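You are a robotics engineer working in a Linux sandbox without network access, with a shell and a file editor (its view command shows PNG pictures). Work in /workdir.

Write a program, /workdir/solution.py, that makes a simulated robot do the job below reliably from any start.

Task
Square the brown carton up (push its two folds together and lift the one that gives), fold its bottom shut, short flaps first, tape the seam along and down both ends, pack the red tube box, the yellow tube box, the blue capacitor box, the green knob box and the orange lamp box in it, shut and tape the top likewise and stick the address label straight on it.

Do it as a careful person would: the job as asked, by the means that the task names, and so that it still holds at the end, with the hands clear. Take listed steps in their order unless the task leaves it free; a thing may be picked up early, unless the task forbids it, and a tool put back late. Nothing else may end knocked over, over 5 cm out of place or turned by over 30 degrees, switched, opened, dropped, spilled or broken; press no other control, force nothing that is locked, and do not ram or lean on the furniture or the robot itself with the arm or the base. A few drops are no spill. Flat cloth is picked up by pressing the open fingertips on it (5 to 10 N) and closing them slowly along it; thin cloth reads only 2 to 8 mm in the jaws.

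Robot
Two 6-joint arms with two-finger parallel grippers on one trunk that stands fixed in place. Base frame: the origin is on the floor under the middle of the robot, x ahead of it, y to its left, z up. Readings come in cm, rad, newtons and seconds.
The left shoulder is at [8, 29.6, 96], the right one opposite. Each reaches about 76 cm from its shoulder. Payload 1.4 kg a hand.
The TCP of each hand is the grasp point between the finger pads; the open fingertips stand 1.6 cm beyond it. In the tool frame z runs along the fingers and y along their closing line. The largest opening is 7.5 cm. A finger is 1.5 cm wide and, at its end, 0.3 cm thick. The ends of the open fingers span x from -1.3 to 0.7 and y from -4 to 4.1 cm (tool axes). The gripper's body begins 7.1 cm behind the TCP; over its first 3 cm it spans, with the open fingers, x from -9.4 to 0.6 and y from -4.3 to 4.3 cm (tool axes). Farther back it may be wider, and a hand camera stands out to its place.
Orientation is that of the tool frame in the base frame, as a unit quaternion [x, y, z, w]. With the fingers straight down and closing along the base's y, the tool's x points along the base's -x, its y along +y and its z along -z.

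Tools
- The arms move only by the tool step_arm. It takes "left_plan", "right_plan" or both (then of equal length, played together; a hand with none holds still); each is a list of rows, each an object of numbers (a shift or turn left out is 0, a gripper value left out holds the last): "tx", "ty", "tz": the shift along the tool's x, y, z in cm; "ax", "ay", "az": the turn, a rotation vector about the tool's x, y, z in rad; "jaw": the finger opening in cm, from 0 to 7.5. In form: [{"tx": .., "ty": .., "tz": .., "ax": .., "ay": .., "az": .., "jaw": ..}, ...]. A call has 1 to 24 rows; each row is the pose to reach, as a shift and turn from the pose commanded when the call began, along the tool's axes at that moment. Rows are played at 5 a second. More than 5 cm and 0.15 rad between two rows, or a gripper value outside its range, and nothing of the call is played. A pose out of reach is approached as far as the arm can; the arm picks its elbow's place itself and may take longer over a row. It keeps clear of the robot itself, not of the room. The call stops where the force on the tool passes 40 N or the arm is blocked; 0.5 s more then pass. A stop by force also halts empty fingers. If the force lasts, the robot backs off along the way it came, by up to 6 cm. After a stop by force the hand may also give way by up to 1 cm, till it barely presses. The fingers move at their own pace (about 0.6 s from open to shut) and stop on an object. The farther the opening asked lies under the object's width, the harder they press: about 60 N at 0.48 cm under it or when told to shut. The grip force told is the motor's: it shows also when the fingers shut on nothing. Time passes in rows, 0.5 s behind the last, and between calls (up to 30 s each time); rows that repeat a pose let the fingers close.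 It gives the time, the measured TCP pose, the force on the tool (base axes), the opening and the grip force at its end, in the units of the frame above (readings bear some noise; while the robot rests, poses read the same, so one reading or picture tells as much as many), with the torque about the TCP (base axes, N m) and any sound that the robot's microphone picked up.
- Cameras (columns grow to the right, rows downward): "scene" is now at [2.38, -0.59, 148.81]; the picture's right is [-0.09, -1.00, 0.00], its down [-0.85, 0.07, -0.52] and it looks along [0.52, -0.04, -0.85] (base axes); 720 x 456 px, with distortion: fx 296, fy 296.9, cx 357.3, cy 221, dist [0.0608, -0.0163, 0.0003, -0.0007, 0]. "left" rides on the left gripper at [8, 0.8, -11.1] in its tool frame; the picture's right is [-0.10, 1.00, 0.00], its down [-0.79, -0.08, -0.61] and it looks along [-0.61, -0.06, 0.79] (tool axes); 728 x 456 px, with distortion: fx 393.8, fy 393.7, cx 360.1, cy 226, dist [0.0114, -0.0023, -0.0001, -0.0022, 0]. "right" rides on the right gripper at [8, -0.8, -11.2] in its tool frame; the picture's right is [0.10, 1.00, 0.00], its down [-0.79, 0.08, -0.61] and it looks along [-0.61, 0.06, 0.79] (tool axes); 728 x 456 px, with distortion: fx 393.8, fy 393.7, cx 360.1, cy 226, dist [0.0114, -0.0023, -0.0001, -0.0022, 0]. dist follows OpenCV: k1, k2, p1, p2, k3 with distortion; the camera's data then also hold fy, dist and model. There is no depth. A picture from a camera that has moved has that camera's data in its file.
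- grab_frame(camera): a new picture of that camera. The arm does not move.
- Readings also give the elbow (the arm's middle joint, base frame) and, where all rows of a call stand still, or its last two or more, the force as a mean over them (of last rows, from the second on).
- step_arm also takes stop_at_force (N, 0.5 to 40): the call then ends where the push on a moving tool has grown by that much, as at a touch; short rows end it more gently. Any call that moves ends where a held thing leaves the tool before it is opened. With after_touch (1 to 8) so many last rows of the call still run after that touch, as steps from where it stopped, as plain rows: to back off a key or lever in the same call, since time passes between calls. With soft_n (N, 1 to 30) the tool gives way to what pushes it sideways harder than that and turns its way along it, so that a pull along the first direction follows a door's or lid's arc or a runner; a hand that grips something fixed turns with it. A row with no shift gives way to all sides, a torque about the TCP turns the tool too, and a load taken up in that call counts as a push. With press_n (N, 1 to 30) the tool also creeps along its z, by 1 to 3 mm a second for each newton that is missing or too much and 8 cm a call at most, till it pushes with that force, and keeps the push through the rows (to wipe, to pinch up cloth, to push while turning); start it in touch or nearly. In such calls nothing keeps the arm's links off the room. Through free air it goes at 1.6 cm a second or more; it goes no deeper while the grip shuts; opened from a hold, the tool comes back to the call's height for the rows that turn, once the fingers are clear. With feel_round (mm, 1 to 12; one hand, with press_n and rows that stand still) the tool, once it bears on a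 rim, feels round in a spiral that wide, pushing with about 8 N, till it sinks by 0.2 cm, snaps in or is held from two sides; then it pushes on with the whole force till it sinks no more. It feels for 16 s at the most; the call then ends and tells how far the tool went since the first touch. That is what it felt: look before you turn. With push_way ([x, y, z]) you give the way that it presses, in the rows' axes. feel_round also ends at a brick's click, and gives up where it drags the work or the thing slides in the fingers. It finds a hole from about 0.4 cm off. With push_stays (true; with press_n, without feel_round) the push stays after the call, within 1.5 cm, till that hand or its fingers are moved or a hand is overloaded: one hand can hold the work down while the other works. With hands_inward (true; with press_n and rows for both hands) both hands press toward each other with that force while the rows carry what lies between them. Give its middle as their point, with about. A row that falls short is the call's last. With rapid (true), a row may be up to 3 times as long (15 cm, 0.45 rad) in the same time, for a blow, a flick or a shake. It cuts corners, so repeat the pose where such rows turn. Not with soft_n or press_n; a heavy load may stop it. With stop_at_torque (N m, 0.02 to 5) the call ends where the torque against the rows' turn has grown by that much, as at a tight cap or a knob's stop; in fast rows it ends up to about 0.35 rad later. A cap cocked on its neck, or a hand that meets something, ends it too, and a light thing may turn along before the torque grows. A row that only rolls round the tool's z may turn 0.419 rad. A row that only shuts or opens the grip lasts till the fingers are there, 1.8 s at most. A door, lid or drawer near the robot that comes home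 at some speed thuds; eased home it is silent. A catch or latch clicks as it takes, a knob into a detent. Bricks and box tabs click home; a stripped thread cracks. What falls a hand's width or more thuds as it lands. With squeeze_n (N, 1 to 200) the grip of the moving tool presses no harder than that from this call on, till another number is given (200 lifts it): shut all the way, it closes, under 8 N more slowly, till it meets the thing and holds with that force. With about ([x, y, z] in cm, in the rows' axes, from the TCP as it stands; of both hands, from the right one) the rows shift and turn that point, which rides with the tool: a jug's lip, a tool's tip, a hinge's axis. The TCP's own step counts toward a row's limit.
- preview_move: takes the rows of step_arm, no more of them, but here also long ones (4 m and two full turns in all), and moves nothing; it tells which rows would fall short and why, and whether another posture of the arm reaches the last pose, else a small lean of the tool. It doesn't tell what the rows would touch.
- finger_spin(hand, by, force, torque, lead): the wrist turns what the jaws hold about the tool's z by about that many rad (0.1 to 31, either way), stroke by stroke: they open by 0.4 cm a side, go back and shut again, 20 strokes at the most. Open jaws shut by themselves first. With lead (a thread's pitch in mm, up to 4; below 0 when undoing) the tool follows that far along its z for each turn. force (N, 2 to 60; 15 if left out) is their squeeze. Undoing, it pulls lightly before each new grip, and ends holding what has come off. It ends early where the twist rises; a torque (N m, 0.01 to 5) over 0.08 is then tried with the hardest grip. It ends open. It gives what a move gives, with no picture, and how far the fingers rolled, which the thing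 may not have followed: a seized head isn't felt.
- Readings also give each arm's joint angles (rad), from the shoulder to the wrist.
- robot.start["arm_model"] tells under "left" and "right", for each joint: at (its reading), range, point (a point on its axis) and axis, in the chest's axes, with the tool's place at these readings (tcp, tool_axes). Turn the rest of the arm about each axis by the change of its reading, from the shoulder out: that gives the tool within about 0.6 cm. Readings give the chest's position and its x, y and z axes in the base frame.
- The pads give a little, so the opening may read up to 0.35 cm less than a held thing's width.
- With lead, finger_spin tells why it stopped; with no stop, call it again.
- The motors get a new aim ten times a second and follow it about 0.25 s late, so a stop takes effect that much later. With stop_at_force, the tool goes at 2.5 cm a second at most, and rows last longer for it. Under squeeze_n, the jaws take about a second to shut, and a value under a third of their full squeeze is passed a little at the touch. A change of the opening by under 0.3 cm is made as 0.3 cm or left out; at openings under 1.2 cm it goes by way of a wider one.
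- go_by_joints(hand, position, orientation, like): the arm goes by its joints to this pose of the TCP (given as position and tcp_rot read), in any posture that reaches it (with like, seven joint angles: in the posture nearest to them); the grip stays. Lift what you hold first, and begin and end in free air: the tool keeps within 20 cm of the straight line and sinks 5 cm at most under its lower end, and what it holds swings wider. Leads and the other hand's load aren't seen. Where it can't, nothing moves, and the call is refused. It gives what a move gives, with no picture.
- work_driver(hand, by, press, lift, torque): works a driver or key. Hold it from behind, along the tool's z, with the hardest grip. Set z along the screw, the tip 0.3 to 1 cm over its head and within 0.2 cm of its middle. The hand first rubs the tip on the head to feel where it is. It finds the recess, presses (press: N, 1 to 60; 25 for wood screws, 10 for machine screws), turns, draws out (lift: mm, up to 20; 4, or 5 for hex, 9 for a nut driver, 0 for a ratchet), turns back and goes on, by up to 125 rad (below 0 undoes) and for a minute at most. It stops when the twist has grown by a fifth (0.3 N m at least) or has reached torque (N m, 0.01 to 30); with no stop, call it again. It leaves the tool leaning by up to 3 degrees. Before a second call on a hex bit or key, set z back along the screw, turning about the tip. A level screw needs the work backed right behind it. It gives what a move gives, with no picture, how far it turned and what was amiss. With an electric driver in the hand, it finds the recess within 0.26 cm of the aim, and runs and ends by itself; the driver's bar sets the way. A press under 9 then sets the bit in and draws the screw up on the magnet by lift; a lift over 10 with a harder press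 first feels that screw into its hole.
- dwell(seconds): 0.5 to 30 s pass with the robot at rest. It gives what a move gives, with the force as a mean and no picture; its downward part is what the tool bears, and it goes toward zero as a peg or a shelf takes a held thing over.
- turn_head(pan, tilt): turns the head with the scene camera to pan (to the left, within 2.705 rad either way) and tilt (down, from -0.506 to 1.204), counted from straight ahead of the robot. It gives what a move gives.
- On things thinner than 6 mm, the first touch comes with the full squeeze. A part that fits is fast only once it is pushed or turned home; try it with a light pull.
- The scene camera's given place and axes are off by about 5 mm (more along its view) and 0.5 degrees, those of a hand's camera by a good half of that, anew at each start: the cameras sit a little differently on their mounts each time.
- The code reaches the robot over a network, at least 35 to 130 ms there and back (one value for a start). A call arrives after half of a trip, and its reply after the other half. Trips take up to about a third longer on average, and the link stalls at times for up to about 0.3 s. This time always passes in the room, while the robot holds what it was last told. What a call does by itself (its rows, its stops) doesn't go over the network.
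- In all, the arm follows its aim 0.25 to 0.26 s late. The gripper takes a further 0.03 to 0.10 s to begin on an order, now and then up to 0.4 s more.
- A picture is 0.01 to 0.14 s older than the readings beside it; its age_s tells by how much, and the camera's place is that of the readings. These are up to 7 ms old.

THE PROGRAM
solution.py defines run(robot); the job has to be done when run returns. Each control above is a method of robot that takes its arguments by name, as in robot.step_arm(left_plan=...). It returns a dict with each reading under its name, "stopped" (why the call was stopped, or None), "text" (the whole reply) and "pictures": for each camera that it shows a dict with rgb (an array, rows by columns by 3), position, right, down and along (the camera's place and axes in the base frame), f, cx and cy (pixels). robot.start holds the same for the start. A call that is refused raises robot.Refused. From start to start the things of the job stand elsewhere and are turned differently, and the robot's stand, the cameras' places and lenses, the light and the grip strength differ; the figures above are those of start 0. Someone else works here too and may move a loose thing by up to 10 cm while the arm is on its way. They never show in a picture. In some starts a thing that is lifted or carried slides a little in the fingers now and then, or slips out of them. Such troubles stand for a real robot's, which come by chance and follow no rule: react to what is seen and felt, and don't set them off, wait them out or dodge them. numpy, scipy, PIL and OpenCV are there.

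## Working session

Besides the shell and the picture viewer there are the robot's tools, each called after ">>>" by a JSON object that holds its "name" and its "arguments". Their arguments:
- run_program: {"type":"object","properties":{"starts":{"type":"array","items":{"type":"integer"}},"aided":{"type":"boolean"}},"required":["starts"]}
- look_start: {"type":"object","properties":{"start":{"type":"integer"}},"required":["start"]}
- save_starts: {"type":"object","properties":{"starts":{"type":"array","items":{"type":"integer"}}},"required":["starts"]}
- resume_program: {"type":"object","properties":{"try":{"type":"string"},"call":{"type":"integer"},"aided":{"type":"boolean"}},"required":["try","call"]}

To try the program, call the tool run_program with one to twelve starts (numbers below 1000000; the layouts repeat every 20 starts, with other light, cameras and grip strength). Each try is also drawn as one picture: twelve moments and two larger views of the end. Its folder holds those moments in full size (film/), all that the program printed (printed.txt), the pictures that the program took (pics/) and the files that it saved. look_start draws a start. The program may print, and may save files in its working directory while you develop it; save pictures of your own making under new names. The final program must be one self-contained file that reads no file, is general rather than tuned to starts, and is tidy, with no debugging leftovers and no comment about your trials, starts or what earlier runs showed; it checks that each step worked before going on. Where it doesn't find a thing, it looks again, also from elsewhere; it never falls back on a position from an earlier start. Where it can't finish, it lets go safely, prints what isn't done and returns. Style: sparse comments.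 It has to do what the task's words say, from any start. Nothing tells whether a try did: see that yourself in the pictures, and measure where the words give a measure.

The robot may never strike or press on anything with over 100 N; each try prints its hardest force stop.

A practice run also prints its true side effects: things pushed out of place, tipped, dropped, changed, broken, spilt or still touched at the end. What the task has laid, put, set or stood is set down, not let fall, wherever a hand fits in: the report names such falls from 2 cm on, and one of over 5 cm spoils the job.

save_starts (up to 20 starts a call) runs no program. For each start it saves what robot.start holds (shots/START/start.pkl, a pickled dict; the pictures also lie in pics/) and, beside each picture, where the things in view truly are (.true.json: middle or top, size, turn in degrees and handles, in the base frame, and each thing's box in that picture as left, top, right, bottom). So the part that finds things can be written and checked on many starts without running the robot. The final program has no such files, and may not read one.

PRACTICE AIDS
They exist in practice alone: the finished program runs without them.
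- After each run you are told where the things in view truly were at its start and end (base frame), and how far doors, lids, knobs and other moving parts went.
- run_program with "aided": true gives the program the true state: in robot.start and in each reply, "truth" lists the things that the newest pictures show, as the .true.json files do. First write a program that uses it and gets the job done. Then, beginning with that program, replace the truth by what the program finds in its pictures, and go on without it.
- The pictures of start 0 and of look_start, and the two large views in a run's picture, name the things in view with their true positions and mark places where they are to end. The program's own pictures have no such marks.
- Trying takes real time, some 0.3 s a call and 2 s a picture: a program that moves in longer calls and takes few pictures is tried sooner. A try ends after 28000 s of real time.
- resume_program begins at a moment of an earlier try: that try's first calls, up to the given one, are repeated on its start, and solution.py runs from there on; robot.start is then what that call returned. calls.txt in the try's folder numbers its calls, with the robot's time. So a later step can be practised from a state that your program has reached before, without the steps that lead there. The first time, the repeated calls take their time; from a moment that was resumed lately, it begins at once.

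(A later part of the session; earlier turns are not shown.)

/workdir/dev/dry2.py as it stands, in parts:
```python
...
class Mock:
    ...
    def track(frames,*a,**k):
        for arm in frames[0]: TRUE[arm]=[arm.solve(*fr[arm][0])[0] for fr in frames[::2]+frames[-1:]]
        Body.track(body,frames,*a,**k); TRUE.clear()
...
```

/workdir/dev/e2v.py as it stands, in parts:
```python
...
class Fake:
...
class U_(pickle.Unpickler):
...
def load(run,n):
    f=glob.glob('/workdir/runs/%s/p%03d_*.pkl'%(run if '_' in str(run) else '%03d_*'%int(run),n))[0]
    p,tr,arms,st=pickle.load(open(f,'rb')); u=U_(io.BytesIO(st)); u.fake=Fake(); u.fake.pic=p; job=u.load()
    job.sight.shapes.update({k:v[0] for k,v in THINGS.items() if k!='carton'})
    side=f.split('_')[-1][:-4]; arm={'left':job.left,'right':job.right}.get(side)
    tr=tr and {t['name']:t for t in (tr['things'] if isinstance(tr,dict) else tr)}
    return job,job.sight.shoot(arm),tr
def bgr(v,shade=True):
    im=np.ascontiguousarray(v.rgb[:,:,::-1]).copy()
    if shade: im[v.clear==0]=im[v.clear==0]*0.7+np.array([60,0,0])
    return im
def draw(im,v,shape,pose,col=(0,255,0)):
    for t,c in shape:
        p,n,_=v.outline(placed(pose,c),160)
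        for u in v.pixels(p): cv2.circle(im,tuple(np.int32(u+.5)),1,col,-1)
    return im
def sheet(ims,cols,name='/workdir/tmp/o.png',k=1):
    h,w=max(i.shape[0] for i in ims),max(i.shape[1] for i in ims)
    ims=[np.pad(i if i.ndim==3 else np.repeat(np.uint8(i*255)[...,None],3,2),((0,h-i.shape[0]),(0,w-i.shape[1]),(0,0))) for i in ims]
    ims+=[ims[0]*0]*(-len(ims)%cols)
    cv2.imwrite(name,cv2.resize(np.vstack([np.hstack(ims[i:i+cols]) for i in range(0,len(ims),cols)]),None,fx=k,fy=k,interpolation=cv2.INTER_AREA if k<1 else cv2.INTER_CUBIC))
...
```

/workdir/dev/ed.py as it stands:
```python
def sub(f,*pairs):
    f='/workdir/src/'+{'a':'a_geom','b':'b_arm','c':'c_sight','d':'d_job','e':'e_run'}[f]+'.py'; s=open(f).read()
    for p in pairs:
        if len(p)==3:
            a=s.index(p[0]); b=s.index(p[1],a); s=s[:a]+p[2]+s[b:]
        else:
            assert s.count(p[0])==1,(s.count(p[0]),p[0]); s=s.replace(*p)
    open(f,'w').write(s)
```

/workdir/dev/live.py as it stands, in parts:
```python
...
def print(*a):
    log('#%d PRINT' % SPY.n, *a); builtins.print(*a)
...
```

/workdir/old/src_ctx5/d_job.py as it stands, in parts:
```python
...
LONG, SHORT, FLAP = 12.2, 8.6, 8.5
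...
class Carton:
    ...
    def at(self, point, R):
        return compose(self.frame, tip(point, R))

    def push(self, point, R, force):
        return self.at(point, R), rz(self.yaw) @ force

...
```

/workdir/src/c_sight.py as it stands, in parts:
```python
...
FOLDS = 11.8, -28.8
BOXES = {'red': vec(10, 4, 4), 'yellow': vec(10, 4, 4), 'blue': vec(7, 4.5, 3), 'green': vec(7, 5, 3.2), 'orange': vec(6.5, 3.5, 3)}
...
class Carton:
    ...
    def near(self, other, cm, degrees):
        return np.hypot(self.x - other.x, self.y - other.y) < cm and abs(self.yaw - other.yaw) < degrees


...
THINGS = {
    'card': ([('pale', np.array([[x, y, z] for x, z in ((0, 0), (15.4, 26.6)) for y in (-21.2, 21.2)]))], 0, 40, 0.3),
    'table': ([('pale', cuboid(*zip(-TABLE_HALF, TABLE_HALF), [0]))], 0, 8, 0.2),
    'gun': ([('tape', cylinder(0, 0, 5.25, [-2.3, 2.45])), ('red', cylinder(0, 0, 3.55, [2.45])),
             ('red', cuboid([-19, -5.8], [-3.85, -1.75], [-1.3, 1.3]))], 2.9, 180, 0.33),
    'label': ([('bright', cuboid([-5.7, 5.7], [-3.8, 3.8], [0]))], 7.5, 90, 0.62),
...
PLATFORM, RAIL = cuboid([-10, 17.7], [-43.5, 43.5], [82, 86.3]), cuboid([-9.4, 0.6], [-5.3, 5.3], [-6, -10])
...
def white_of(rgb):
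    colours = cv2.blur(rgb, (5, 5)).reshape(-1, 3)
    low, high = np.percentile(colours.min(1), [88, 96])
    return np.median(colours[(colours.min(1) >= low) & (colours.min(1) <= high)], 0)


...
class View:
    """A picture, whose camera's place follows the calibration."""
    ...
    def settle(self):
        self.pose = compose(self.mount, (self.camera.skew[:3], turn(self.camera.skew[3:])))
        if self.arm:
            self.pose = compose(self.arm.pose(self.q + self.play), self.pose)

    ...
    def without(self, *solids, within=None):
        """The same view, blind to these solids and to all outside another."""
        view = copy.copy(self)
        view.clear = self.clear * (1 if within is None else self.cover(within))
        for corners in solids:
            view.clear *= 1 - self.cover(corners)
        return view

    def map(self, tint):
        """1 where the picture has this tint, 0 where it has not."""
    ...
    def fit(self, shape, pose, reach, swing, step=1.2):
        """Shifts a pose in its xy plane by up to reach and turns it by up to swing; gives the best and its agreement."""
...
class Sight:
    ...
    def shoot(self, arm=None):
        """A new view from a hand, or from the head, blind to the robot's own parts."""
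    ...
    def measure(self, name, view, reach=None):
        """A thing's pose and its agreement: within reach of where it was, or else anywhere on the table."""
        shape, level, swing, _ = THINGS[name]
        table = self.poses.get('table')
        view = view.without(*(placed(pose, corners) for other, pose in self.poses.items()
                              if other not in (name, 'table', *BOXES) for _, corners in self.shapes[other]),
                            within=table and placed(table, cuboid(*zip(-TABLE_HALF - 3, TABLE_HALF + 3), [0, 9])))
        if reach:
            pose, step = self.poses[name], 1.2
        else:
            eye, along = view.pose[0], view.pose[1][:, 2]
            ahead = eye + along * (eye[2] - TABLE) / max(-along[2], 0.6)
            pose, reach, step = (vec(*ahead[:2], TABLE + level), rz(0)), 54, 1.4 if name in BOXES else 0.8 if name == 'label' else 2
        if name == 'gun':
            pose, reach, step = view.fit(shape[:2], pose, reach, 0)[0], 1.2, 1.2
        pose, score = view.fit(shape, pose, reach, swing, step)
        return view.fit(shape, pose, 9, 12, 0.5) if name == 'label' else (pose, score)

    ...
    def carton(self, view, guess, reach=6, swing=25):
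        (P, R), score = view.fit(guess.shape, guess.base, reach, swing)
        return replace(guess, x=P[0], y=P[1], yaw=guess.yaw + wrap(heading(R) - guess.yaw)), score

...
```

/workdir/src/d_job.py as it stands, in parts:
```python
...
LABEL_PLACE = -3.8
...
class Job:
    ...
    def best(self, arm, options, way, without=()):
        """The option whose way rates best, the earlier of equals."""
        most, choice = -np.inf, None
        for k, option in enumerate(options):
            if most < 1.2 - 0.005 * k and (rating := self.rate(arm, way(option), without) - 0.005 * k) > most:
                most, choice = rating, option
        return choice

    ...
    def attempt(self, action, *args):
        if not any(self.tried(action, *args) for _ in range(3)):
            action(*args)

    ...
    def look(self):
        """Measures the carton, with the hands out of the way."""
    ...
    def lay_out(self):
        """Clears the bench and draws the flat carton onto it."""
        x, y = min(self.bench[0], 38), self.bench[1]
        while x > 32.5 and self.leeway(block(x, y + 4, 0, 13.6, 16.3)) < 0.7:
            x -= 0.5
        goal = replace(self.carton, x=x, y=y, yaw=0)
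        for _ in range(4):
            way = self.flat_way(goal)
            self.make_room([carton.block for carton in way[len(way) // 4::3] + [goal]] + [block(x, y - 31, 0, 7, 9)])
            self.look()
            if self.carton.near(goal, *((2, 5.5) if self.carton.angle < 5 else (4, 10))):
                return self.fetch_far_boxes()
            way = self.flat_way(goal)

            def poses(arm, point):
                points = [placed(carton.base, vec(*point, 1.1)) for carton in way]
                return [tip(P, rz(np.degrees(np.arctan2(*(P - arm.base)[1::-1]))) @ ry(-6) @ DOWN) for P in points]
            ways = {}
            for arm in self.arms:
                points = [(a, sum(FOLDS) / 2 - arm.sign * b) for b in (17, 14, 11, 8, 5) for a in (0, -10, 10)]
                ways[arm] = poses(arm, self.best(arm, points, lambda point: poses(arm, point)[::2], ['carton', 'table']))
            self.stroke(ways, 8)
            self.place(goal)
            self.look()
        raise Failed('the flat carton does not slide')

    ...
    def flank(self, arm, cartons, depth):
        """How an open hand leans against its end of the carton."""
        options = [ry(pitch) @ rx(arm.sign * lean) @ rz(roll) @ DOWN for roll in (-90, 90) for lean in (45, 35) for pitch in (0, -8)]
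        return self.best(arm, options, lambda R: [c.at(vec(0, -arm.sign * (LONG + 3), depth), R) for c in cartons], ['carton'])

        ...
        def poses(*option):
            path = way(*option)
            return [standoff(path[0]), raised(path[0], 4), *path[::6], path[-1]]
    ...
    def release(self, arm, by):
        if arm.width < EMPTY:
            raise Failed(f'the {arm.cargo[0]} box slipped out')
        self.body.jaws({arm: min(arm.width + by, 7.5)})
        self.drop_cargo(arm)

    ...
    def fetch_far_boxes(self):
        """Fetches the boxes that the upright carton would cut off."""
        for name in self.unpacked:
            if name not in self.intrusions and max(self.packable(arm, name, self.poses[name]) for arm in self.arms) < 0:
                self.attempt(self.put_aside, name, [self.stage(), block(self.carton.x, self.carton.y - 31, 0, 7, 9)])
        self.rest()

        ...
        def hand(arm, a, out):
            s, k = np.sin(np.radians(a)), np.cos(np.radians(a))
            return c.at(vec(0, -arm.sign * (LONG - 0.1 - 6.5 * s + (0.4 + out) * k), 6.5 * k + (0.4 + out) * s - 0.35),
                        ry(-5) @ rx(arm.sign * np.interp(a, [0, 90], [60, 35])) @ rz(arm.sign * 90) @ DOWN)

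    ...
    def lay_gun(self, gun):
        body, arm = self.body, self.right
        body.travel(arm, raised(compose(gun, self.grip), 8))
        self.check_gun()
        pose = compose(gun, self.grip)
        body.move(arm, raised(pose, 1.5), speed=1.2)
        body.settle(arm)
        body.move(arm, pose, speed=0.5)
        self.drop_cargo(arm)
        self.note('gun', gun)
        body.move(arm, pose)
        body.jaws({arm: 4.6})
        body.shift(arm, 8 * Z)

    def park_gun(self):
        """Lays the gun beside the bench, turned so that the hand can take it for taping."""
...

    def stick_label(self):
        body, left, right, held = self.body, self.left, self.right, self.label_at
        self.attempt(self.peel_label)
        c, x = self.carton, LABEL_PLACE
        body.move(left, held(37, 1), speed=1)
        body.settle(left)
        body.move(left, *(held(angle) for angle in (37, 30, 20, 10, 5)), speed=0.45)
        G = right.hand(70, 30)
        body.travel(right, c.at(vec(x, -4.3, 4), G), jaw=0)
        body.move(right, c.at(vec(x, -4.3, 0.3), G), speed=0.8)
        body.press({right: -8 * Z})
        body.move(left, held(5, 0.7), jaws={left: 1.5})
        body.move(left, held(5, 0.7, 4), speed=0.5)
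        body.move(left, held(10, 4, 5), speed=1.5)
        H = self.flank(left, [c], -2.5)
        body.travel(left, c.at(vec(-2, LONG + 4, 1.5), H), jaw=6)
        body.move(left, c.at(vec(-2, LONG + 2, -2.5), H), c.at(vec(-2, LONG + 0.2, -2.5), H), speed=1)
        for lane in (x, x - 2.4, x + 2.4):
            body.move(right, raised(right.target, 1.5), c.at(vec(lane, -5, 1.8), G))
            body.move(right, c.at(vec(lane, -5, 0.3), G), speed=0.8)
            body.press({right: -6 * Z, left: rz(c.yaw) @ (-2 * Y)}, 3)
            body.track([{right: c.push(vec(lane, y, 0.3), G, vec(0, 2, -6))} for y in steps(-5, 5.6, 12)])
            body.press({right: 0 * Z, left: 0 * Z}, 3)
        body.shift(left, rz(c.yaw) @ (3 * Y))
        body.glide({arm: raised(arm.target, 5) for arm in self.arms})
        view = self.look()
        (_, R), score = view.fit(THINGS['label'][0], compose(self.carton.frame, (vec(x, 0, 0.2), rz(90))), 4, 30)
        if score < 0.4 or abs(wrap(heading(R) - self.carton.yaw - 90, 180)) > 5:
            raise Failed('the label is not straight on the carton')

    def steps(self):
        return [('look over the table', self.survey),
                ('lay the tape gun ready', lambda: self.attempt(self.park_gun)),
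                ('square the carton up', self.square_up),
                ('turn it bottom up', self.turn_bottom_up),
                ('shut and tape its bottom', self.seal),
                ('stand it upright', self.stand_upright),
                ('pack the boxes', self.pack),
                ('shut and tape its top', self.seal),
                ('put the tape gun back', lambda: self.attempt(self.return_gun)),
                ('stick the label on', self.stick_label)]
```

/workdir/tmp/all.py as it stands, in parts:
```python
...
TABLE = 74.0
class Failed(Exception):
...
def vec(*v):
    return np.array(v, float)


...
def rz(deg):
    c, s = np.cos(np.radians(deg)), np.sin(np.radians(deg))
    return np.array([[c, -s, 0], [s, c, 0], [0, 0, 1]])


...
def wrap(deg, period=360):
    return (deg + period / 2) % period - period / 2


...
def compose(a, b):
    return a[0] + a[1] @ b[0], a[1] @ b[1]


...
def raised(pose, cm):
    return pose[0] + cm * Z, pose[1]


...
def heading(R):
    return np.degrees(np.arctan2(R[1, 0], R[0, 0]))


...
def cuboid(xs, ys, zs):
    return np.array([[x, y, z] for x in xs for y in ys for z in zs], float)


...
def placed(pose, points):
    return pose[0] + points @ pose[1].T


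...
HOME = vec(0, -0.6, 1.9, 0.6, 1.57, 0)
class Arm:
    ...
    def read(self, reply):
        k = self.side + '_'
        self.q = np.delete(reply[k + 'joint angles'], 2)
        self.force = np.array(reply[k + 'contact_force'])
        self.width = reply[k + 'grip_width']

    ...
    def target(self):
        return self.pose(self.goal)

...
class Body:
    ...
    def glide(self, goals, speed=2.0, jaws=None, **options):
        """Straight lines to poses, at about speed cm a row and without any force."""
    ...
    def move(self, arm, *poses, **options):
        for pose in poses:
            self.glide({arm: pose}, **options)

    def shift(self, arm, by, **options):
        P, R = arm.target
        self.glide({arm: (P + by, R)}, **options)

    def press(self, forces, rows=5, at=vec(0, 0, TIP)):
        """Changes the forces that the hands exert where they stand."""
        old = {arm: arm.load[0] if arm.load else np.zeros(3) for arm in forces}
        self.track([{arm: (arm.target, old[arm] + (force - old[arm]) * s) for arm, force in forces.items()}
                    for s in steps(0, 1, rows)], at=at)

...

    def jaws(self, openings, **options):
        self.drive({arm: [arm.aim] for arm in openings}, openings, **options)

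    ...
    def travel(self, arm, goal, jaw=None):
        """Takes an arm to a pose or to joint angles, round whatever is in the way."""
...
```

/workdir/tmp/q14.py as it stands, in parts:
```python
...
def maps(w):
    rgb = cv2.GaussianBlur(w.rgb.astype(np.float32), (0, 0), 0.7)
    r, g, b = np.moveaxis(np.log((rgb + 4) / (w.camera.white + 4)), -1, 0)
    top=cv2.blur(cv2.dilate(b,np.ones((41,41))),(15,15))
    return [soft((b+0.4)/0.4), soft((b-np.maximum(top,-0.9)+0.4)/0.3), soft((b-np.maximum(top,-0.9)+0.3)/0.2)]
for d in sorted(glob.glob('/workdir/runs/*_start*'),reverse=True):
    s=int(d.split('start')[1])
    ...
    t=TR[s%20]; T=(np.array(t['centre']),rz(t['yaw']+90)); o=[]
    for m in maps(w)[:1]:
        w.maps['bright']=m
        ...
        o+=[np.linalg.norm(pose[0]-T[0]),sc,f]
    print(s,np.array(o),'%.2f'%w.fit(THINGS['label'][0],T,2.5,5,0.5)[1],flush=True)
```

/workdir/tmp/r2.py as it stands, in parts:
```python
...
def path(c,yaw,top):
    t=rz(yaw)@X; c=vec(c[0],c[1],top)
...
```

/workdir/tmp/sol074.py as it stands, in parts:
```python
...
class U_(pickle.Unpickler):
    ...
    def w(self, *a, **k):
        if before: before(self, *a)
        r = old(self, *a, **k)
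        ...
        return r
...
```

```bash
cd /workdir && python3 - <<'EOF'
import sys; sys.path.insert(0,'dev')
from ed import sub
sub('c',("1.4 if name in (*BOXES, 'label') else 2","1.4 if name in BOXES else 0.8 if name == 'label' else 2"))
s=open('tmp/q14.py').read().replace("for m in maps(w):","for m in maps(w)[:1]:").replace("sorted(glob.glob('/workdir/runs/*_start*'),reverse=True)","sorted(glob.glob('/workdir/runs/*_start*'),reverse=True)")
s=s.replace("print(s,np.array(o),flush=True)","print(s,np.array(o),'%.2f'%w.fit(THINGS['label'][0],T,2.5,5,0.5)[1],flush=True)")
open('tmp/q14.py','w').write(s)
EOF
time python3 tmp/q14.py | tr '\n' ';'
```

```text
119 [0.85 0.91 0.51] 0.91;118 [0.45 0.9  0.44] 0.90;117 [0.35 0.89 0.42] 0.89;115 [84.4   0.33  0.33] 0.83;113 [1.11 0.94 0.44] 0.94;112 [0.42 0.86 0.41] 0.86;111 [0.48 0.91 0.5 ] 0.91;110 [0.38 0.88 0.4 ] 0.88;105 [0.38 0.9  0.43] 0.90;103 [1.46 0.91 0.44] 0.91;102 [1.4  0.85 0.47] 0.85;100 [0.41 0.93 0.45] 0.93;5 [0.72 0.89 0.42] 0.89;3 [0.55 0.92 0.44] 0.91;2 [0.6  0.88 0.44] 0.88;19 [0.34 0.91 0.52] 0.91;17 [0.44 0.86 0.42] 0.87;13 [1.14 0.91 0.44] 0.91;12 [1.99 0.87 0.39] 0.87;11 [1.22 0.89 0.49] 0.89;10 [0.31 0.92 0.43] 0.92;0 [0.05 0.9  0.38] 0.90;9 [0.86 0.82 0.4 ] 0.82;8 [1.16 0.84 0.37] 0.84;7 [0.4  0.87 0.41] 0.87;6 [0.95 0.88 0.44] 0.89;4 [0.69 0.83 0.39] 0.83;16 [0.46 0.89 0.45] 0.89;15 [1.65 0.89 0.37] 0.88;14 [0.7  0.89 0.45] 0.89;1 [0.41 0.86 0.39] 0.86;18 [1.15 0.89 0.48] 0.89;
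real	4m23.306s
user	4m7.676s
sys	0m15.150s
```

```bash
cd /workdir && cat > tmp/q15.py <<'EOF'
exec(open('/workdir/dev/e2v.py').read())
import json
from PIL import Image
job,v,tr=load('079_start13',769)
ims=[]
for f in ('081_start115/pics/008','081_start102/pics/'+sorted(os.listdir('/workdir/runs/081_start102/pics'))[6][:3]):
    p=json.load(open(f'/workdir/runs/{f}_scene.json')); p['rgb']=np.array(Image.open(f'/workdir/runs/{f}_scene.png').convert('RGB'))
    cam=job.sight.cameras[None]; cam.skew[:]=0; cam.white=white_of(p['rgb']); print(cam.white)
    w=View(p,cam).without(PLATFORM); job.sight.poses={}; im=bgr(w)
    for n in ('card','table','gun','label'):
        pose,sc=job.sight.measure(n,w); print(n,pose[0],heading(pose[1]),sc); job.sight.poses[n]=pose; draw(im,w,THINGS[n][0],pose)
    ims+=[im,w.map('pale')]
sheet(ims,2)
EOF
python3 tmp/q15.py
```

```text
[184. 164. 144.]
card [ 45.16 -20.23  74.  ] -4.8093030745378496 0.33354271820646225
table [ 84.2  -52.94  74.  ] 1.7894203753703826 0.31477307529374127
gun [ 42.99 -45.81  76.9 ] 79.80339301442646 0.20075357322143522
label [102.06 -55.46  81.5 ] 91.3410385859098 0.3309423206932354
[165. 142. 121.]
card [ 71.   -24.71  74.  ] 3.745737432717134 0.39139219630510397
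table [62.9  -8.63 74.  ] -0.06926705795148622 0.44836064218179406
gun [ 56.17 -46.06  76.9 ] 9.737050745079337 0.8306071792534275
label [73.97 11.96 81.5 ] 11.251316492235869 0.8512094253377825
```

View /workdir/tmp/o.png

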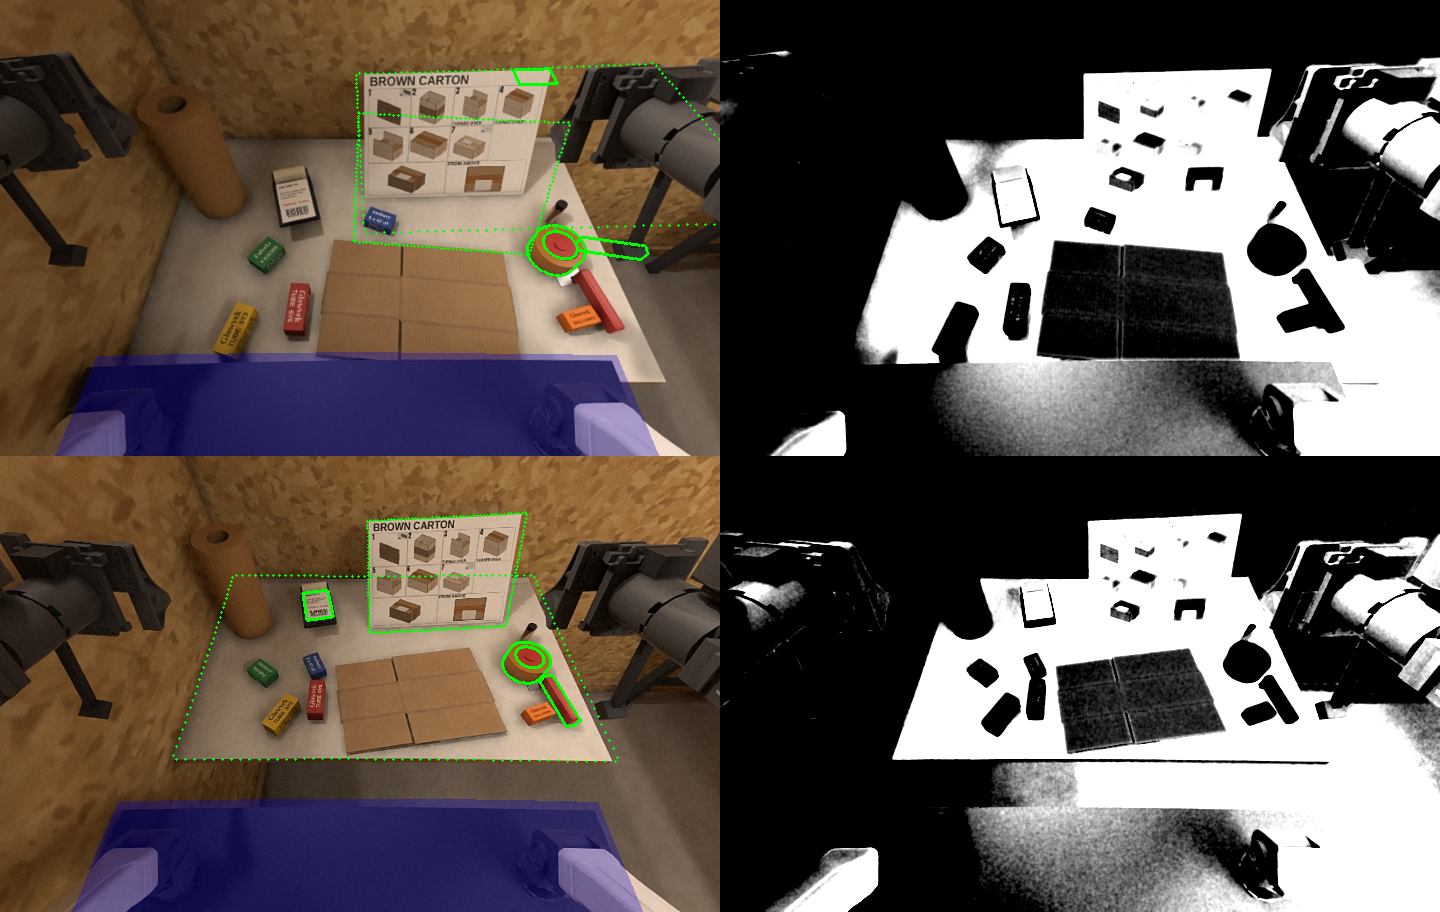

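```bash
cd /workdir && python3 - <<'EOF'
import sys; sys.path.insert(0,'dev')
from ed import sub
sub('c',("1.4 if name in BOXES else 0.8 if name == 'label' else 2","1.4 if name in (*BOXES, 'label') else 2"))
EOF
cat > tmp/scenes.py <<'EOF'
exec(open('/workdir/dev/e2v.py').read())
import json,re,time
from PIL import Image
job,v,tr=load('079_start13',769)
for a in job.arms: a.q=HOME.copy(); a.offset[:]=0; a.bias[:]=0; a.width=7.5
def scenes():
    seen=set()
    for d in sorted(glob.glob('/workdir/runs/*_start*'),reverse=True):
        s=int(d.split('start')[1])
        fs=[f for f in sorted(glob.glob(d+'/pics/*_scene.json')) if 0<int(os.path.basename(f)[:3])<12]
        if s in seen or not fs: continue
        seen.add(s)
        p=json.load(open(fs[0])); p['rgb']=np.array(Image.open(fs[0][:-4]+'png').convert('RGB'))
        cam=job.sight.cameras[None]; cam.skew[:]=0; cam.white=white_of(p['rgb'])
        job.body.robot.pic=p; job.sight.poses={}
        yield s,job.sight.shoot()
EOF
cat > tmp/q16.py <<'EOF'
exec(open('/workdir/tmp/scenes.py').read())
for s,w in sorted(scenes(),key=lambda x:x[0]%20) if 0 else scenes():
    o=''
    t,ts=job.sight.measure('table',w); o+=' alone %s %.2f'%(np.r_[t[0][:2],heading(t[1])].round(1),ts)
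    for n in ('card','table','paper'):
        pose,sc=job.sight.measure(n,w); job.sight.poses[n]=pose; o+=' %s %s %.2f'%(n,np.r_[pose[0][:2],heading(pose[1])].round(1),sc)
    print(s%20,s,o,(job.sight.poses['card'][0]-job.sight.poses['table'][0])[:2].round(1),flush=True)
EOF
python3 tmp/q16.py | sort -n | sed 's/  */ /g'
```

```text
0 0 alone [63.4 -2.6 0.2] 0.65 card [ 74.9 -18.6 -0.8] 0.51 table [63.4 -2.6 0.2] 0.63 paper [74. 38.6 0. ] 0.30 [ 11.4 -16. ]
0 100 alone [62.6 -3. -0.2] 0.68 card [ 74.9 -19.5 -1. ] 0.52 table [62.6 -3. -0.2] 0.66 paper [73.5 38.3 0. ] 0.30 [ 12.3 -16.4]
1 1 alone [79.1 -8.6 -2.1] 0.30 card [ 57.8 -13.5 -2. ] 0.38 table [54.2 -7.3 0.4] 0.22 paper [64.3 33.7 0. ] 0.37 [ 3.6 -6.2]
2 102 alone [62.9 -8.7 -0.1] 0.42 card [ 71. -24.7 3.7] 0.39 table [62.9 -8.7 -0.1] 0.44 paper [30.5 -3.4 0. ] 0.27 [ 8.1 -16. ]
2 2 alone [62.6 -8. 0.5] 0.63 card [ 73.3 -24.6 4.1] 0.50 table [62.6 -7.9 0.6] 0.64 paper [34.8 -2.4 0. ] 0.29 [ 10.7 -16.7]
3 103 alone [62.5 3.5 0.5] 0.56 card [74. -6.5 2.5] 0.51 table [62.5 3.4 0.5] 0.55 paper [72.8 44.9 0. ] 0.37 [11.5 -9.9]
3 3 alone [63.1 1.8 -0.1] 0.59 card [73.7 -8.1 2.1] 0.50 table [63.2 1.8 -0.1] 0.58 paper [73.8 43. 0. ] 0.37 [10.5 -9.9]
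4 4 alone [90.6 -1.8 -0. ] 0.30 card [ 65.6 -13.1 0.3] 0.49 table [53.5 -1.8 0.1] 0.36 paper [28.4 2.3 0. ] 0.26 [ 12.2 -11.3]
5 105 alone [58.4 -7.2 0.3] 0.64 card [ 69.5 -13.9 -1.4] 0.53 table [58.4 -7.2 0.3] 0.62 paper [68.9 34. 0. ] 0.28 [11.1 -6.8]
5 5 alone [58.3 -7.1 -0. ] 0.40 card [ 70.4 -14.2 -1.7] 0.48 table [58.3 -7.1 -0. ] 0.40 paper [69.4 34.4 0. ] 0.29 [12.1 -7.1]
6 6 alone [58.5 0.8 -0.2] 0.45 card [69.8 -8.8 -3.2] 0.46 table [58.5 0.8 -0.2] 0.44 paper [69.5 43. 0. ] 0.40 [11.3 -9.6]
7 7 alone [57.9 -7.1 -0.1] 0.59 card [ 67.9 -16. -6.4] 0.64 table [57.9 -7.1 -0.1] 0.60 paper [68.9 33.9 0. ] 0.31 [10. -8.8]
8 8 alone [74.6 -9.4 -3.5] 0.21 card [ 55.7 -23.8 3.1] 0.40 table [75. -8.8 -2.6] 0.15 paper [54.7 34.6 0. ] 0.38 [-19.3 -15. ]
9 9 alone [62.8 -3.7 0.3] 0.54 card [ 73. -12. 0.3] 0.48 table [62.8 -3.7 0.3] 0.52 paper [30.9 1.2 0. ] 0.33 [10.3 -8.2]
10 10 alone [63. -2.8 0.5] 0.66 card [ 74.6 -11.3 0.9] 0.51 table [63. -2.8 0.5] 0.65 paper [73.5 38.8 0. ] 0.36 [11.7 -8.6]
10 110 alone [63.3 -2.4 -0.3] 0.65 card [ 74.7 -11.1 0.1] 0.50 table [63.3 -2.4 -0.4] 0.64 paper [74.4 38.8 0. ] 0.35 [11.4 -8.7]
11 11 alone [62.2 1.5 0.2] 0.61 card [69.5 -5.9 2.2] 0.48 table [62.2 1.5 0.2] 0.62 paper [72.7 43.1 0. ] 0.32 [ 7.2 -7.4]
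11 111 alone [62.9 1.7 -0.3] 0.47 card [70.8 -5.5 1. ] 0.49 table [62.9 1.7 -0.3] 0.47 paper [ 58.3 -37.5 0. ] 0.18 [ 7.9 -7.2]
12 112 alone [58. -7.1 -0.2] 0.55 card [ 68.9 -15.7 -0.4] 0.49 table [58. -7.1 -0.1] 0.55 paper [68.9 33.8 0. ] 0.34 [10.9 -8.6]
12 12 alone [59.1 -8.6 -0.3] 0.42 card [ 72.2 -17.5 0.2] 0.39 table [59.1 -8.6 -0.3] 0.40 paper [37.7 -1.6 0. ] 0.24 [13.1 -8.9]
13 113 alone [87.1 -3.7 -0.4] 0.34 card [ 63.1 -11.6 -0.6] 0.39 table [55.1 -3.6 -0. ] 0.24 paper [27. 0.3 0. ] 0.26 [ 8.1 -8.1]
13 13 alone [86.8 -2.6 1.2] 0.29 card [ 63.4 -11.2 0. ] 0.41 table [54.4 -2.9 0.2] 0.39 paper [26.4 -0. 0. ] 0.27 [ 9. -8.3]
14 14 alone [57.8 -8.1 -0.1] 0.48 card [ 70.9 -18.6 1.3] 0.40 table [57.8 -8.1 -0.1] 0.46 paper [36.4 -1.3 0. ] 0.23 [ 13.1 -10.5]
15 115 alone [ 84.4 -54.8 1.7] 0.30 card [ 61. -23.2 0.8] 0.48 table [49.9 -6.9 0.5] 0.20 paper [59.7 35.4 0. ] 0.38 [ 11.1 -16.3]
15 15 alone [ 82.6 -21. 5.7] 0.15 card [ 61.8 -24.4 0.9] 0.40 table [50.8 -8.4 -0.3] 0.22 paper [60.7 34.3 0. ] 0.39 [ 11. -16.]
16 16 alone [87.8 8.1 1.2] 0.27 card [64.1 -1.1 0.9] 0.48 table [53.1 7.5 1.2] 0.27 paper [63.3 48.4 0. ] 0.42 [11. -8.6]
17 117 alone [63. -8.1 -0. ] 0.67 card [ 74.2 -16.4 0.2] 0.53 table [63. -8.1 -0. ] 0.63 paper [73.6 33.1 0. ] 0.35 [11.2 -8.4]
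17 17 alone [62.7 -7.2 -0.2] 0.59 card [ 74.6 -15.9 -0.5] 0.53 table [62.7 -7.3 -0.2] 0.58 paper [74. 34.2 0. ] 0.33 [11.9 -8.6]
18 118 alone [63.1 -3.3 0.3] 0.63 card [ 74.8 -11.5 0.2] 0.55 table [63.1 -3.3 0.3] 0.62 paper [73.7 38.2 0. ] 0.36 [11.6 -8.3]
18 18 alone [62.6 -2.6 0.4] 0.55 card [72.8 -9.8 -0. ] 0.45 table [62.5 -2.6 0.3] 0.53 paper [72.7 38.9 0. ] 0.36 [10.3 -7.3]
19 119 alone [63.6 1.8 0.1] 0.42 card [70.8 -2. 9. ] 0.48 table [63.6 1.8 0.1] 0.44 paper [74.7 43.9 0. ] 0.30 [ 7.2 -3.7]
19 19 alone [62.5 2.7 -0.1] 0.44 card [69.5 -2. 8.9] 0.49 table [62.5 2. -0.1] 0.45 paper [ 57. -38.1 0. ] 0.18 [ 7. -4.]
```

```bash
cd /workdir && cat > tmp/q17.py <<'EOF'
exec(open('/workdir/dev/e2v.py').read())
for d in sorted(glob.glob('/workdir/runs/0[78][069]_start*'),key=lambda d:int(d.split('start')[1])):
    fs=glob.glob(d+'/snap_*park_gun.pkl')
    if not fs: continue
    n,tr,st=pickle.load(open(sorted(fs)[0],'rb')); u=U_(io.BytesIO(st)); u.fake=Fake(); job=u.load()
    print(d[-12:],*[(k,np.r_[job.poses[k][0][:2],heading(job.poses[k][1])].round(1).tolist()) for k in ('table','card','paper')],job.bench and np.array(job.bench),job.sight.cameras[None].skew.round(3))
EOF
python3 tmp/q17.py | sed -e 's/  */ /g' -e "s/[(',)]//g"; grep -h "  table\|  card \|  paper" runs/07[69]_start{8,15,1}/log.txt | cut -c1-100
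```

```text
s/076_start0 table [63.3 -2.9 0.1] card [75.1 -18.9 -0.8] paper [73.8 38.4 0.0] [41. 0.] [-0.06 0.02 -0.27 -0. 0. 0. ]
s/080_start0 table [63.3 -2.9 0.0] card [74.9 -18.8 -1.3] paper [73.9 38.4 0.0] [41. 0.] [-0.08 0.06 -0.28 -0. 0. 0. ]
s/079_start1 table [52.8 -7.9 -1.2] card [55.0 -12.1 -9.4] paper [64.2 33.6 0.0] [38. 0.] [-0. -0.02 0.18 -0. -0. 0. ]
s/076_start1 table [53.4 -7.9 -0.7] card [54.9 -12.2 -9.5] paper [64.1 33.6 0.0] [38. 0.] [-0.05 0.02 0.23 -0. 0. 0. ]
s/080_start2 table [62.8 -7.9 0.1] card [73.4 -24.8 3.4] paper [73.6 33.6 0.0] [41. 0.] [-0.28 -0.34 0.07 -0. 0. 0.01]
s/076_start2 table [62.9 -8.0 0.1] card [73.4 -24.8 3.4] paper [73.6 33.5 0.0] [41. 0.] [-0.23 -0.33 0.07 -0. 0. 0.01]
s/079_start2 table [62.8 -7.9 0.0] card [73.4 -24.8 3.4] paper [73.7 33.5 0.0] [41. 0.] [-0.26 -0.34 0.04 -0. 0. 0.01]
s/080_start3 table [63.2 2.2 0.0] card [73.8 -7.6 2.2] paper [73.7 43.5 0.0] [41. 0.] [-0.23 -0.16 -0.09 -0. -0. -0. ]
s/079_start4 table [53.1 -2.7 -0.3] card [65.4 -13.8 -0.3] paper [64.0 38.6 0.0] [41. 0.] [-0.08 0.1 -0.45 -0. 0.01 0. ]
s/080_start5 table [57.8 -7.6 0.2] card [69.3 -14.4 -1.4] paper [68.5 33.7 0.0] [41. 0.] [ 0.13 -0.12 0.11 -0.01 0. -0. ]
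s/079_start5 table [57.9 -7.6 0.2] card [69.4 -14.6 -1.0] paper [68.5 33.6 0.0] [40. 0.] [ 0.13 -0.1 0.12 -0.01 0. -0. ]
s/079_start6 table [58.0 2.3 -0.1] card [68.5 -7.8 -3.5] paper [68.8 43.7 0.0] [41. 0.] [-0.32 -0.06 0.24 -0.01 -0.01 0. ]
s/079_start7 table [58.0 -7.7 0.2] card [68.3 -16.3 -5.9] paper [68.5 33.6 0.0] [40. 0.] [-0.04 -0.16 -0.24 -0. 0. -0.01]
s/076_start7 table [58.0 -7.6 0.2] card [68.4 -16.3 -6.0] paper [68.6 33.6 0.0] [40. 0.] [-0.02 -0.12 -0.26 -0. 0. -0.01]
s/076_start8 table [43.2 -7.7 -0.1] card [54.1 -23.3 3.1] paper [53.9 33.7 0.0] [34. 0.] [-0.02 -0.2 0.67 -0.01 0.01 0. ]
s/079_start8 table [43.1 -7.7 -0.3] card [54.0 -23.4 3.1] paper [53.9 33.7 0.0] [34. 0.] [ 0. -0.19 0.69 -0.01 0.01 0. ]
s/079_start9 table [62.7 -3.0 0.1] card [72.3 -11.5 0.2] paper [73.3 38.4 0.0] [41. 0.] [-0.27 -0.25 0.23 -0.01 -0. 0.01]
/080_start10 table [63.2 -2.3 0.3] card [74.7 -11.0 0.4] paper [74.0 39.2 0.0] [41. 0.] [-0.28 0.03 0.24 0. -0. 0. ]
/076_start11 table [62.8 2.7 0.3] card [70.1 -4.9 2.2] paper [73.3 44.2 0.0] [41. 0.] [-0.17 -0.33 0.28 0. -0.01 -0. ]
/080_start11 table [62.8 2.6 0.4] card [70.1 -4.9 2.2] paper [73.2 44.2 0.0] [41. 0.] [-0.18 -0.3 0.3 0. -0.01 -0. ]
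/080_start12 table [58.3 -7.5 0.1] card [69.5 -16.2 0.6] paper [68.7 33.5 0.0] [41. 0.] [-0.17 0.09 0.44 -0.01 -0.01 -0.01]
/076_start13 table [53.4 -2.7 -0.1] card [61.3 -11.5 -0.3] paper [63.9 38.8 0.0] [41. 0.] [ 0.43 0.12 -0.06 -0.01 -0. 0.01]
/079_start13 table [53.3 -2.7 -0.0] card [61.3 -11.5 -0.4] paper [63.9 38.7 0.0] [41. 0.] [ 0.37 0.17 -0.05 -0.01 -0. 0.01]
/080_start13 table [53.4 -2.7 -0.1] card [61.3 -11.5 -0.3] paper [63.9 38.8 0.0] [41. 0.] [ 0.42 0.13 -0.04 -0.01 -0. 0.01]
/076_start14 table [57.8 -7.4 0.1] card [69.9 -16.5 0.3] paper [68.7 33.6 0.0] [41. 0.] [-0.22 -0.09 0.51 -0. -0.01 -0. ]
/079_start14 table [57.8 -7.3 0.1] card [69.9 -16.4 0.2] paper [68.7 33.7 0.0] [41. 0.] [-0.21 -0.09 0.52 -0. -0.01 -0. ]
/079_start15 table [48.1 -7.6 -0.0] card [59.2 -24.3 1.2] paper [58.6 33.8 0.0] [37. -5.] [-0.09 0.08 0.14 -0.02 0. -0. ]
/076_start15 table [47.9 -7.6 0.1] card [59.1 -24.3 1.1] paper [58.6 33.8 0.0] [36. -5.] [-0.1 0.08 0.15 -0.02 0. -0. ]
/079_start16 table [53.1 7.1 0.9] card [64.2 -1.2 0.4] paper [63.6 48.4 0.0] [41. 0.] [-0.1 0.03 -0.43 -0. 0. 0.01]
/076_start16 table [53.2 7.1 0.9] card [64.2 -1.2 0.4] paper [63.6 48.4 0.0] [41. 0.] [-0.08 -0.04 -0.47 -0. 0. 0.01]
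/080_start17 table [63.0 -7.5 -0.1] card [74.7 -16.2 -0.2] paper [74.1 33.9 0.0] [41. 0.] [ 0.16 -0.05 0.28 0. 0. -0. ]
/076_start17 table [63.0 -7.5 -0.1] card [74.7 -16.1 -0.1] paper [74.0 33.8 0.0] [41. 0.] [ 0.1 -0.06 0.3 0. 0. -0. ]
/076_start18 table [62.8 -2.5 0.3] card [73.8 -10.9 0.4] paper [73.3 38.8 0.0] [41. 0.] [ 0.11 -0.27 -0.41 0. 0. 0. ]
/080_start19 table [62.7 2.4 0.1] card [68.9 -2.1 9.3] paper [73.5 43.7 0.0] [41. 0.] [ 0.06 -0.51 0.6 -0.01 -0. -0. ]
#46   table scene [43.2 -7.7 -0.1] 0.27 err  tilt None
#46   table scene [43.1 -7.7 -0.3] 0.27 err  tilt None
#46   table scene [47.9 -7.6  0.1] 0.28 err  tilt None
#46   table scene [48.1 -7.6 -0. ] 0.30 err  tilt None
#46   card scene [ 54.5 -11.7 -10.2] 0.30 err  tilt None
#46   card left [ 68.1 -21.8  -0.5] 0.18 err  tilt None
#46   card left [57.5 -1.8 -0.5] 0.19 err  tilt None
#46   card left [55.4 -8.8 -8.7] 0.29 err  tilt None
#46   card left [ 54.9 -12.2  -9.5] 0.36 err  tilt None
#46   table scene [53.4 -7.9 -0.7] 0.27 err  tilt None
#46   card scene [ 54.6 -11.4 -10.8] 0.30 err  tilt None
#46   card left [ 68.9 -22.3  -0.5] 0.18 err  tilt None
#46   card left [56.1 -0.1  4.4] 0.12 err  tilt None
#46   card left [55.4 -8.9 -8.8] 0.29 err  tilt None
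#46   card left [ 55.  -12.1  -9.4] 0.35 err  tilt None
#46   table scene [52.8 -7.9 -1.2] 0.26 err  tilt None
```

```bash
cd /workdir && cat runs/081_start118/printed.txt runs/081_start112/printed.txt | cut -c1-150; python3 - <<'EOF'
import sys; sys.path.insert(0,'dev')
from ed import sub
sub('c',("""            pose, step = self.poses[name], 1.2
        else:""","""            pose, step = self.poses[name], 1.2
        elif name == 'table':
            pose, reach, step = (vec(53, 0, TABLE), rz(0)), 19, 1.6
        else:"""))
sub('b',("""    def jaws(self, openings, **options):""",'''    def relax(self, arm):
        """Takes the aim back to where the hand has got, so that it does not spring on when it opens."""
        if arm.pose()[0][2] - arm.target[0][2] > 0.6:
            self.move(arm, arm.pose(), speed=0.8)

    def jaws(self, openings, **options):'''))
sub('d',("""            if self.carton.near(goal, *((2, 5.5) if self.carton.angle < 5 else (4, 10))):
                return self.fetch_far_boxes()
""","""            cm, degrees, nearest = (2, 5.5, 31) if self.carton.angle < 5 else (4, 10, 28)
            if self.carton.near(goal, cm, degrees) and all(placed(self.carton.base, fold * Y)[0] > nearest for fold in FOLDS):
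                return self.fetch_far_boxes()
"""),
("""            raise Failed(f'the {arm.cargo[0]} box slipped out')
""","""            raise Failed(f'the {arm.cargo[0]} box slipped out')
        self.body.relax(arm)
"""),
("""        body.move(arm, pose)
        body.jaws({arm: 4.6})
""","""        body.move(arm, pose)
        body.relax(arm)
        body.jaws({arm: 4.6})
"""))
s=open('src/d_job.py').read()
a=s.index("    def stick_label(self):"); b=s.index("    def steps(self):")
s=s[:a]+'''    def lay_label(self):
        """Lays the label down from its free end, which the right hand holds while the left lets go."""
        body, left, right, c, held = self.body, self.left, self.right, self.carton, self.label_at
        body.move(left, held(37, 1), speed=1)
        body.settle(left)
        body.move(left, *(held(angle) for angle in (37, 30, 20, 10, 5)), speed=0.45)
        G = right.hand(70, 30)
        body.travel(right, c.at(vec(LABEL_PLACE, -4.3, 4), G), jaw=0)
        body.move(right, c.at(vec(LABEL_PLACE, -4.3, 0.3), G), speed=0.8)
        body.press({right: -8 * Z})
        body.move(left, held(5, 0.7), jaws={left: 1.5})
        body.move(left, held(5, 0.7, 4), speed=0.5)
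        body.move(left, held(10, 4, 5), speed=1.5)
        body.press({right: 0 * Z}, 3)
        body.shift(right, 4 * Z)

    def rub_label(self):
        """Rubs the label down, toward the left hand, which backs the carton; fingers that lean ahead would jam."""
        body, left, right, c = self.body, self.left, self.right, self.carton
        lanes, H = LABEL_PLACE + vec(0, -2.4, 2.4), self.flank(left, [c], -2.5)
        body.travel(left, c.at(vec(-2, LONG + 4, 1.5), H), jaw=6)
        body.move(left, c.at(vec(-2, LONG + 2, -2.5), H), c.at(vec(-2, LONG + 0.2, -2.5), H), speed=1)
        G = self.best(right, [right.hand(swing, lean) for lean in (8, 15, 25) for swing in (0, -20, 20, 70)],
                      lambda G: [c.at(point, G) for point in cuboid(lanes, [-5, 5.6], [0.3])], ['carton'])
        body.travel(right, c.at(vec(lanes[0], -5, 4), G), jaw=0)
        for lane in lanes:
            body.move(right, c.at(vec(lane, -5, 1.8), G))
            body.move(right, c.at(vec(lane, -5, 0.3), G), speed=0.8)
            body.press({right: -6 * Z, left: rz(c.yaw) @ (-2 * Y)}, 3)
            body.track([{right: c.push(vec(lane, y, 0.3), G, vec(0, 3, -6))} for y in steps(-5, 5.6, 12)])
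            body.press({right: 0 * Z, left: 0 * Z}, 3)
            body.shift(right, 1.5 * Z)
        body.shift(left, rz(c.yaw) @ (3 * Y))
        body.glide({arm: raised(arm.target, 5) for arm in self.arms})

    def stick_label(self):
        self.attempt(self.peel_label)
        self.lay_label()
        self.attempt(self.rub_label)
        view = self.look()
        (_, R), score = view.fit(THINGS['label'][0], compose(self.carton.frame, (vec(LABEL_PLACE, 0, 0.2), rz(90))), 4, 30)
        if score < 0.4 or abs(wrap(heading(R) - self.carton.yaw - 90, 180)) > 5:
            raise Failed('the label is not straight on the carton')

'''+s[b:]
open('src/d_job.py','w').write(s)
EOF
cat dev/dry2.py | head -70
```

```text
Trying again: the fingers missed the blue box
Trying again: the blue is not where it seemed to be
Trying again: the fingers missed the blue box
Done.
Trying again: there is no room to take the yellow
Trying again: stopped in row 8 (right hand): the held thing left the tool; the commanded pose is now the measured one
Done.
"""offline dry run of the whole job on layouts: python3 dev/dry2.py 0 8 ..."""
import os,sys,traceback,pickle,time,glob
src=''.join(open(f).read() for f in sorted(glob.glob('/workdir/src/[a-e]_*.py')))
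open('/workdir/tmp/all.py','w').write(src); exec(compile(src,'/workdir/tmp/all.py','exec'))
np.set_printoptions(precision=1,suppress=True,linewidth=170)
LAY=pickle.load(open('/workdir/tmp/lay0.pkl','rb'))
FIX={8:((54,-23,3),(-20,-5)),15:((59,-24,1),(-15,-5)),12:(None,(-5,-5)),1:((64,-13,-3),(-10,-5))}
NM={'red':'red tube box','yellow':'yellow tube box','blue':'blue capacitor box','green':'green knob box','orange':'orange lamp box'}
SEEN=set()
def layout(s):
    card,sh,T=LAY[s]; c,h=FIX.get(s,(None,None))
    if c: card=vec(c[0],c[1],74),rz(c[2])
    if h: sh=vec(*h,0)
    P={'card':card,'table':(vec(63.2,-2.3,74)+sh,rz(0)),'gun':(vec(57,-41.6,76.9)+sh,rz(10)),'paper':(vec(74,38.8,74)+sh,rz(0))}
    for k,n in {**NM,'label':'address label','carton':'brown carton'}.items(): P[k]=np.array(T[n]['centre']),rz(T[n]['yaw']+90)
    return P
SKIP=('drive','track','glide','move','shift','travel','joints','<listcomp>','<dictcomp>','<genexpr>','<lambda>','press','jaws','fold','roll','attempt','tried','rest')
def where():
    st=[x for x in traceback.extract_stack() if x.filename.endswith('all.py') and x.name not in SKIP]
    return '%s/%s:%d'%(st[-2].name[:7] if len(st)>1 else '',st[-1].name,st[-1].lineno)
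class Mock:
    Refused=RuntimeError
    def __getattr__(s,k): return lambda **kw:s.start
def one(s,verbose):
    P=layout(s); worst={}; near={}; rows=[0]; ev=[]
    robot=Mock(); robot.start=pickle.load(open(f'/workdir/shots/{s}/start.pkl','rb')); body=Body(robot); body.note=lambda r:r
    def drive(aims,jaws=None,**o):
        b=body; rows[0]+=max(map(len,aims.values())); b.heard+='rip'; f=where()
        for a,w in (jaws or {}).items():
            a.width=w
            if 'squeeze_n' in o: a.width=2.1 if 'lift_gun' in f else BOXES[last[0]][1]-.1 if '/pick' in f else 0
        for a,qs in aims.items():
            if np.abs(qs[-1]-a.aim).max()<1e-9 and not jaws: continue
            room=b.room; o_=b.left if a is b.right else b.right
            loaded=a.load is not None and np.any(a.load[0]); off=qs[-1]-a.goal
            pts=[q-off*(k/len(qs) if loaded else 0) for k,q in enumerate(qs)][::2]+[a.goal] if not loaded else [a.goal]
            pts=TRUE.pop(a,pts)
            for name in [k for k in room if k not in('carton','far','low') and not (k==last[0] and f.split('/')[1][:5] in('reach','pick:','lift_','strok','stick','peel_','lay_g'))]+['arm']:
                b.room={name:room[name]} if name!='arm' else {'far':(np.ones(3)*999,np.eye(3),np.ones(3))}
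                if name!='arm': o_.balls=lambda q:(np.full((1,3),999.),np.ones(1))
                c=b.gauge(a); o_.__dict__.pop('balls',None)
                d=c(a.goal) if name=='arm' and len(aims)>1 else min(map(c,pts))
                if d<(0.5 if name!='table' else -3 if len(a.held) else -0.6):
                    k=(f,a.side[0],name); near[k]=min(d,near.get(k,9))
            b.room=room
        for a in aims: a.q=a.goal.copy(); a.aim=aims[a][-1]
    TRUE={}
    def track(frames,*a,**k):
        for arm in frames[0]: TRUE[arm]=[arm.solve(*fr[arm][0])[0] for fr in frames[::2]+frames[-1:]]
        Body.track(body,frames,*a,**k); TRUE.clear()
    body.drive=drive; body.track=track; body.wait=body.settle=body.realign=lambda *a,**k:None
    for arm in body.arms:
        def joints(P,R,arm=arm):
            q,room=arm.solve(P,R)
            if room<0.04:
                k=(arm.side[0],where()); j=np.argmin(np.minimum(q-LIMITS[:,0],LIMITS[:,1]-q))+1
                if k not in worst or room<worst[k][0]: worst[k]=(room,j,P.round())
            return Arm.joints(arm,P,R)
        arm.joints=joints
    sight=Sight(body); last=[None]
    class V:
        def fit(s,shape,pose,*a): return pose,1
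        def taped(s,*a): return np.ones(3,bool)
        def agreement(s,*a): return np.zeros(1)
    def spot(name,views,reach=None): sight.poses.setdefault(name,P[name]); last[0]=name; return True
    sight.shoot=lambda arm=None:V(); sight.calibrate=lambda:[]; sight.spot=spot; sight.measure=lambda n,v,r:(sight.poses[n],1)
    sight.flat_carton=lambda v:Carton('flat',*P['carton'][0][:2],heading(P['carton'][1])); sight.carton=lambda v,g,*a:(g,1); sight.gun_grip=lambda a,g:g
    job=Job(body,sight); t0=time.time()
    def stroke(ways,force):
        Job.stroke(job,ways,force)
```

```bash
cd /workdir && (python3 dev/dry2.py 0 8 15 > tmp/dry.txt 2>&1 &) ; ls runs/081_start118/pics | grep png | sed -n 24,52p | tr '\n' ' '; python3 -c "
from PIL import Image,ImageDraw
r='runs/081_start118/pics/'
N=['193_scene','198_left','211_scene','215_left','228_scene','232_left','234_left','236_left','247_scene','251_left','253_left','255_left','257_left','261_scene','264_left','272_left']
import os
N=[n for n in N if os.path.exists(r+n+'.png')]
W,H=400,250
s=Image.new('RGB',(4*W,4*H))
for k,n in enumerate(N):
    i=Image.open(r+n+'.png').convert('RGB')
    i=(i.crop((150,80,470,280)) if 'scene' in n else i).resize((W,H)); ImageDraw.Draw(i).text((4,4),n,fill='yellow'); s.paste(i,((k%4)*W,(k//4)*H))
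s.save('tmp/o.png')"
```

```text
139_scene.png 153_left.png 161_scene.png 173_scene.png 193_scene.png 194_scene.png 198_left.png 211_scene.png 215_left.png 228_scene.png 232_left.png 234_left.png 236_left.png 247_scene.png 251_left.png 253_left.png 255_left.png 257_left.png 261_scene.png 264_left.png 268_scene.png 272_left.png 274_left.png 276_left.png 287_scene.png 292_left.png 294_left.png 301_scene.png 338_scene.png 
```

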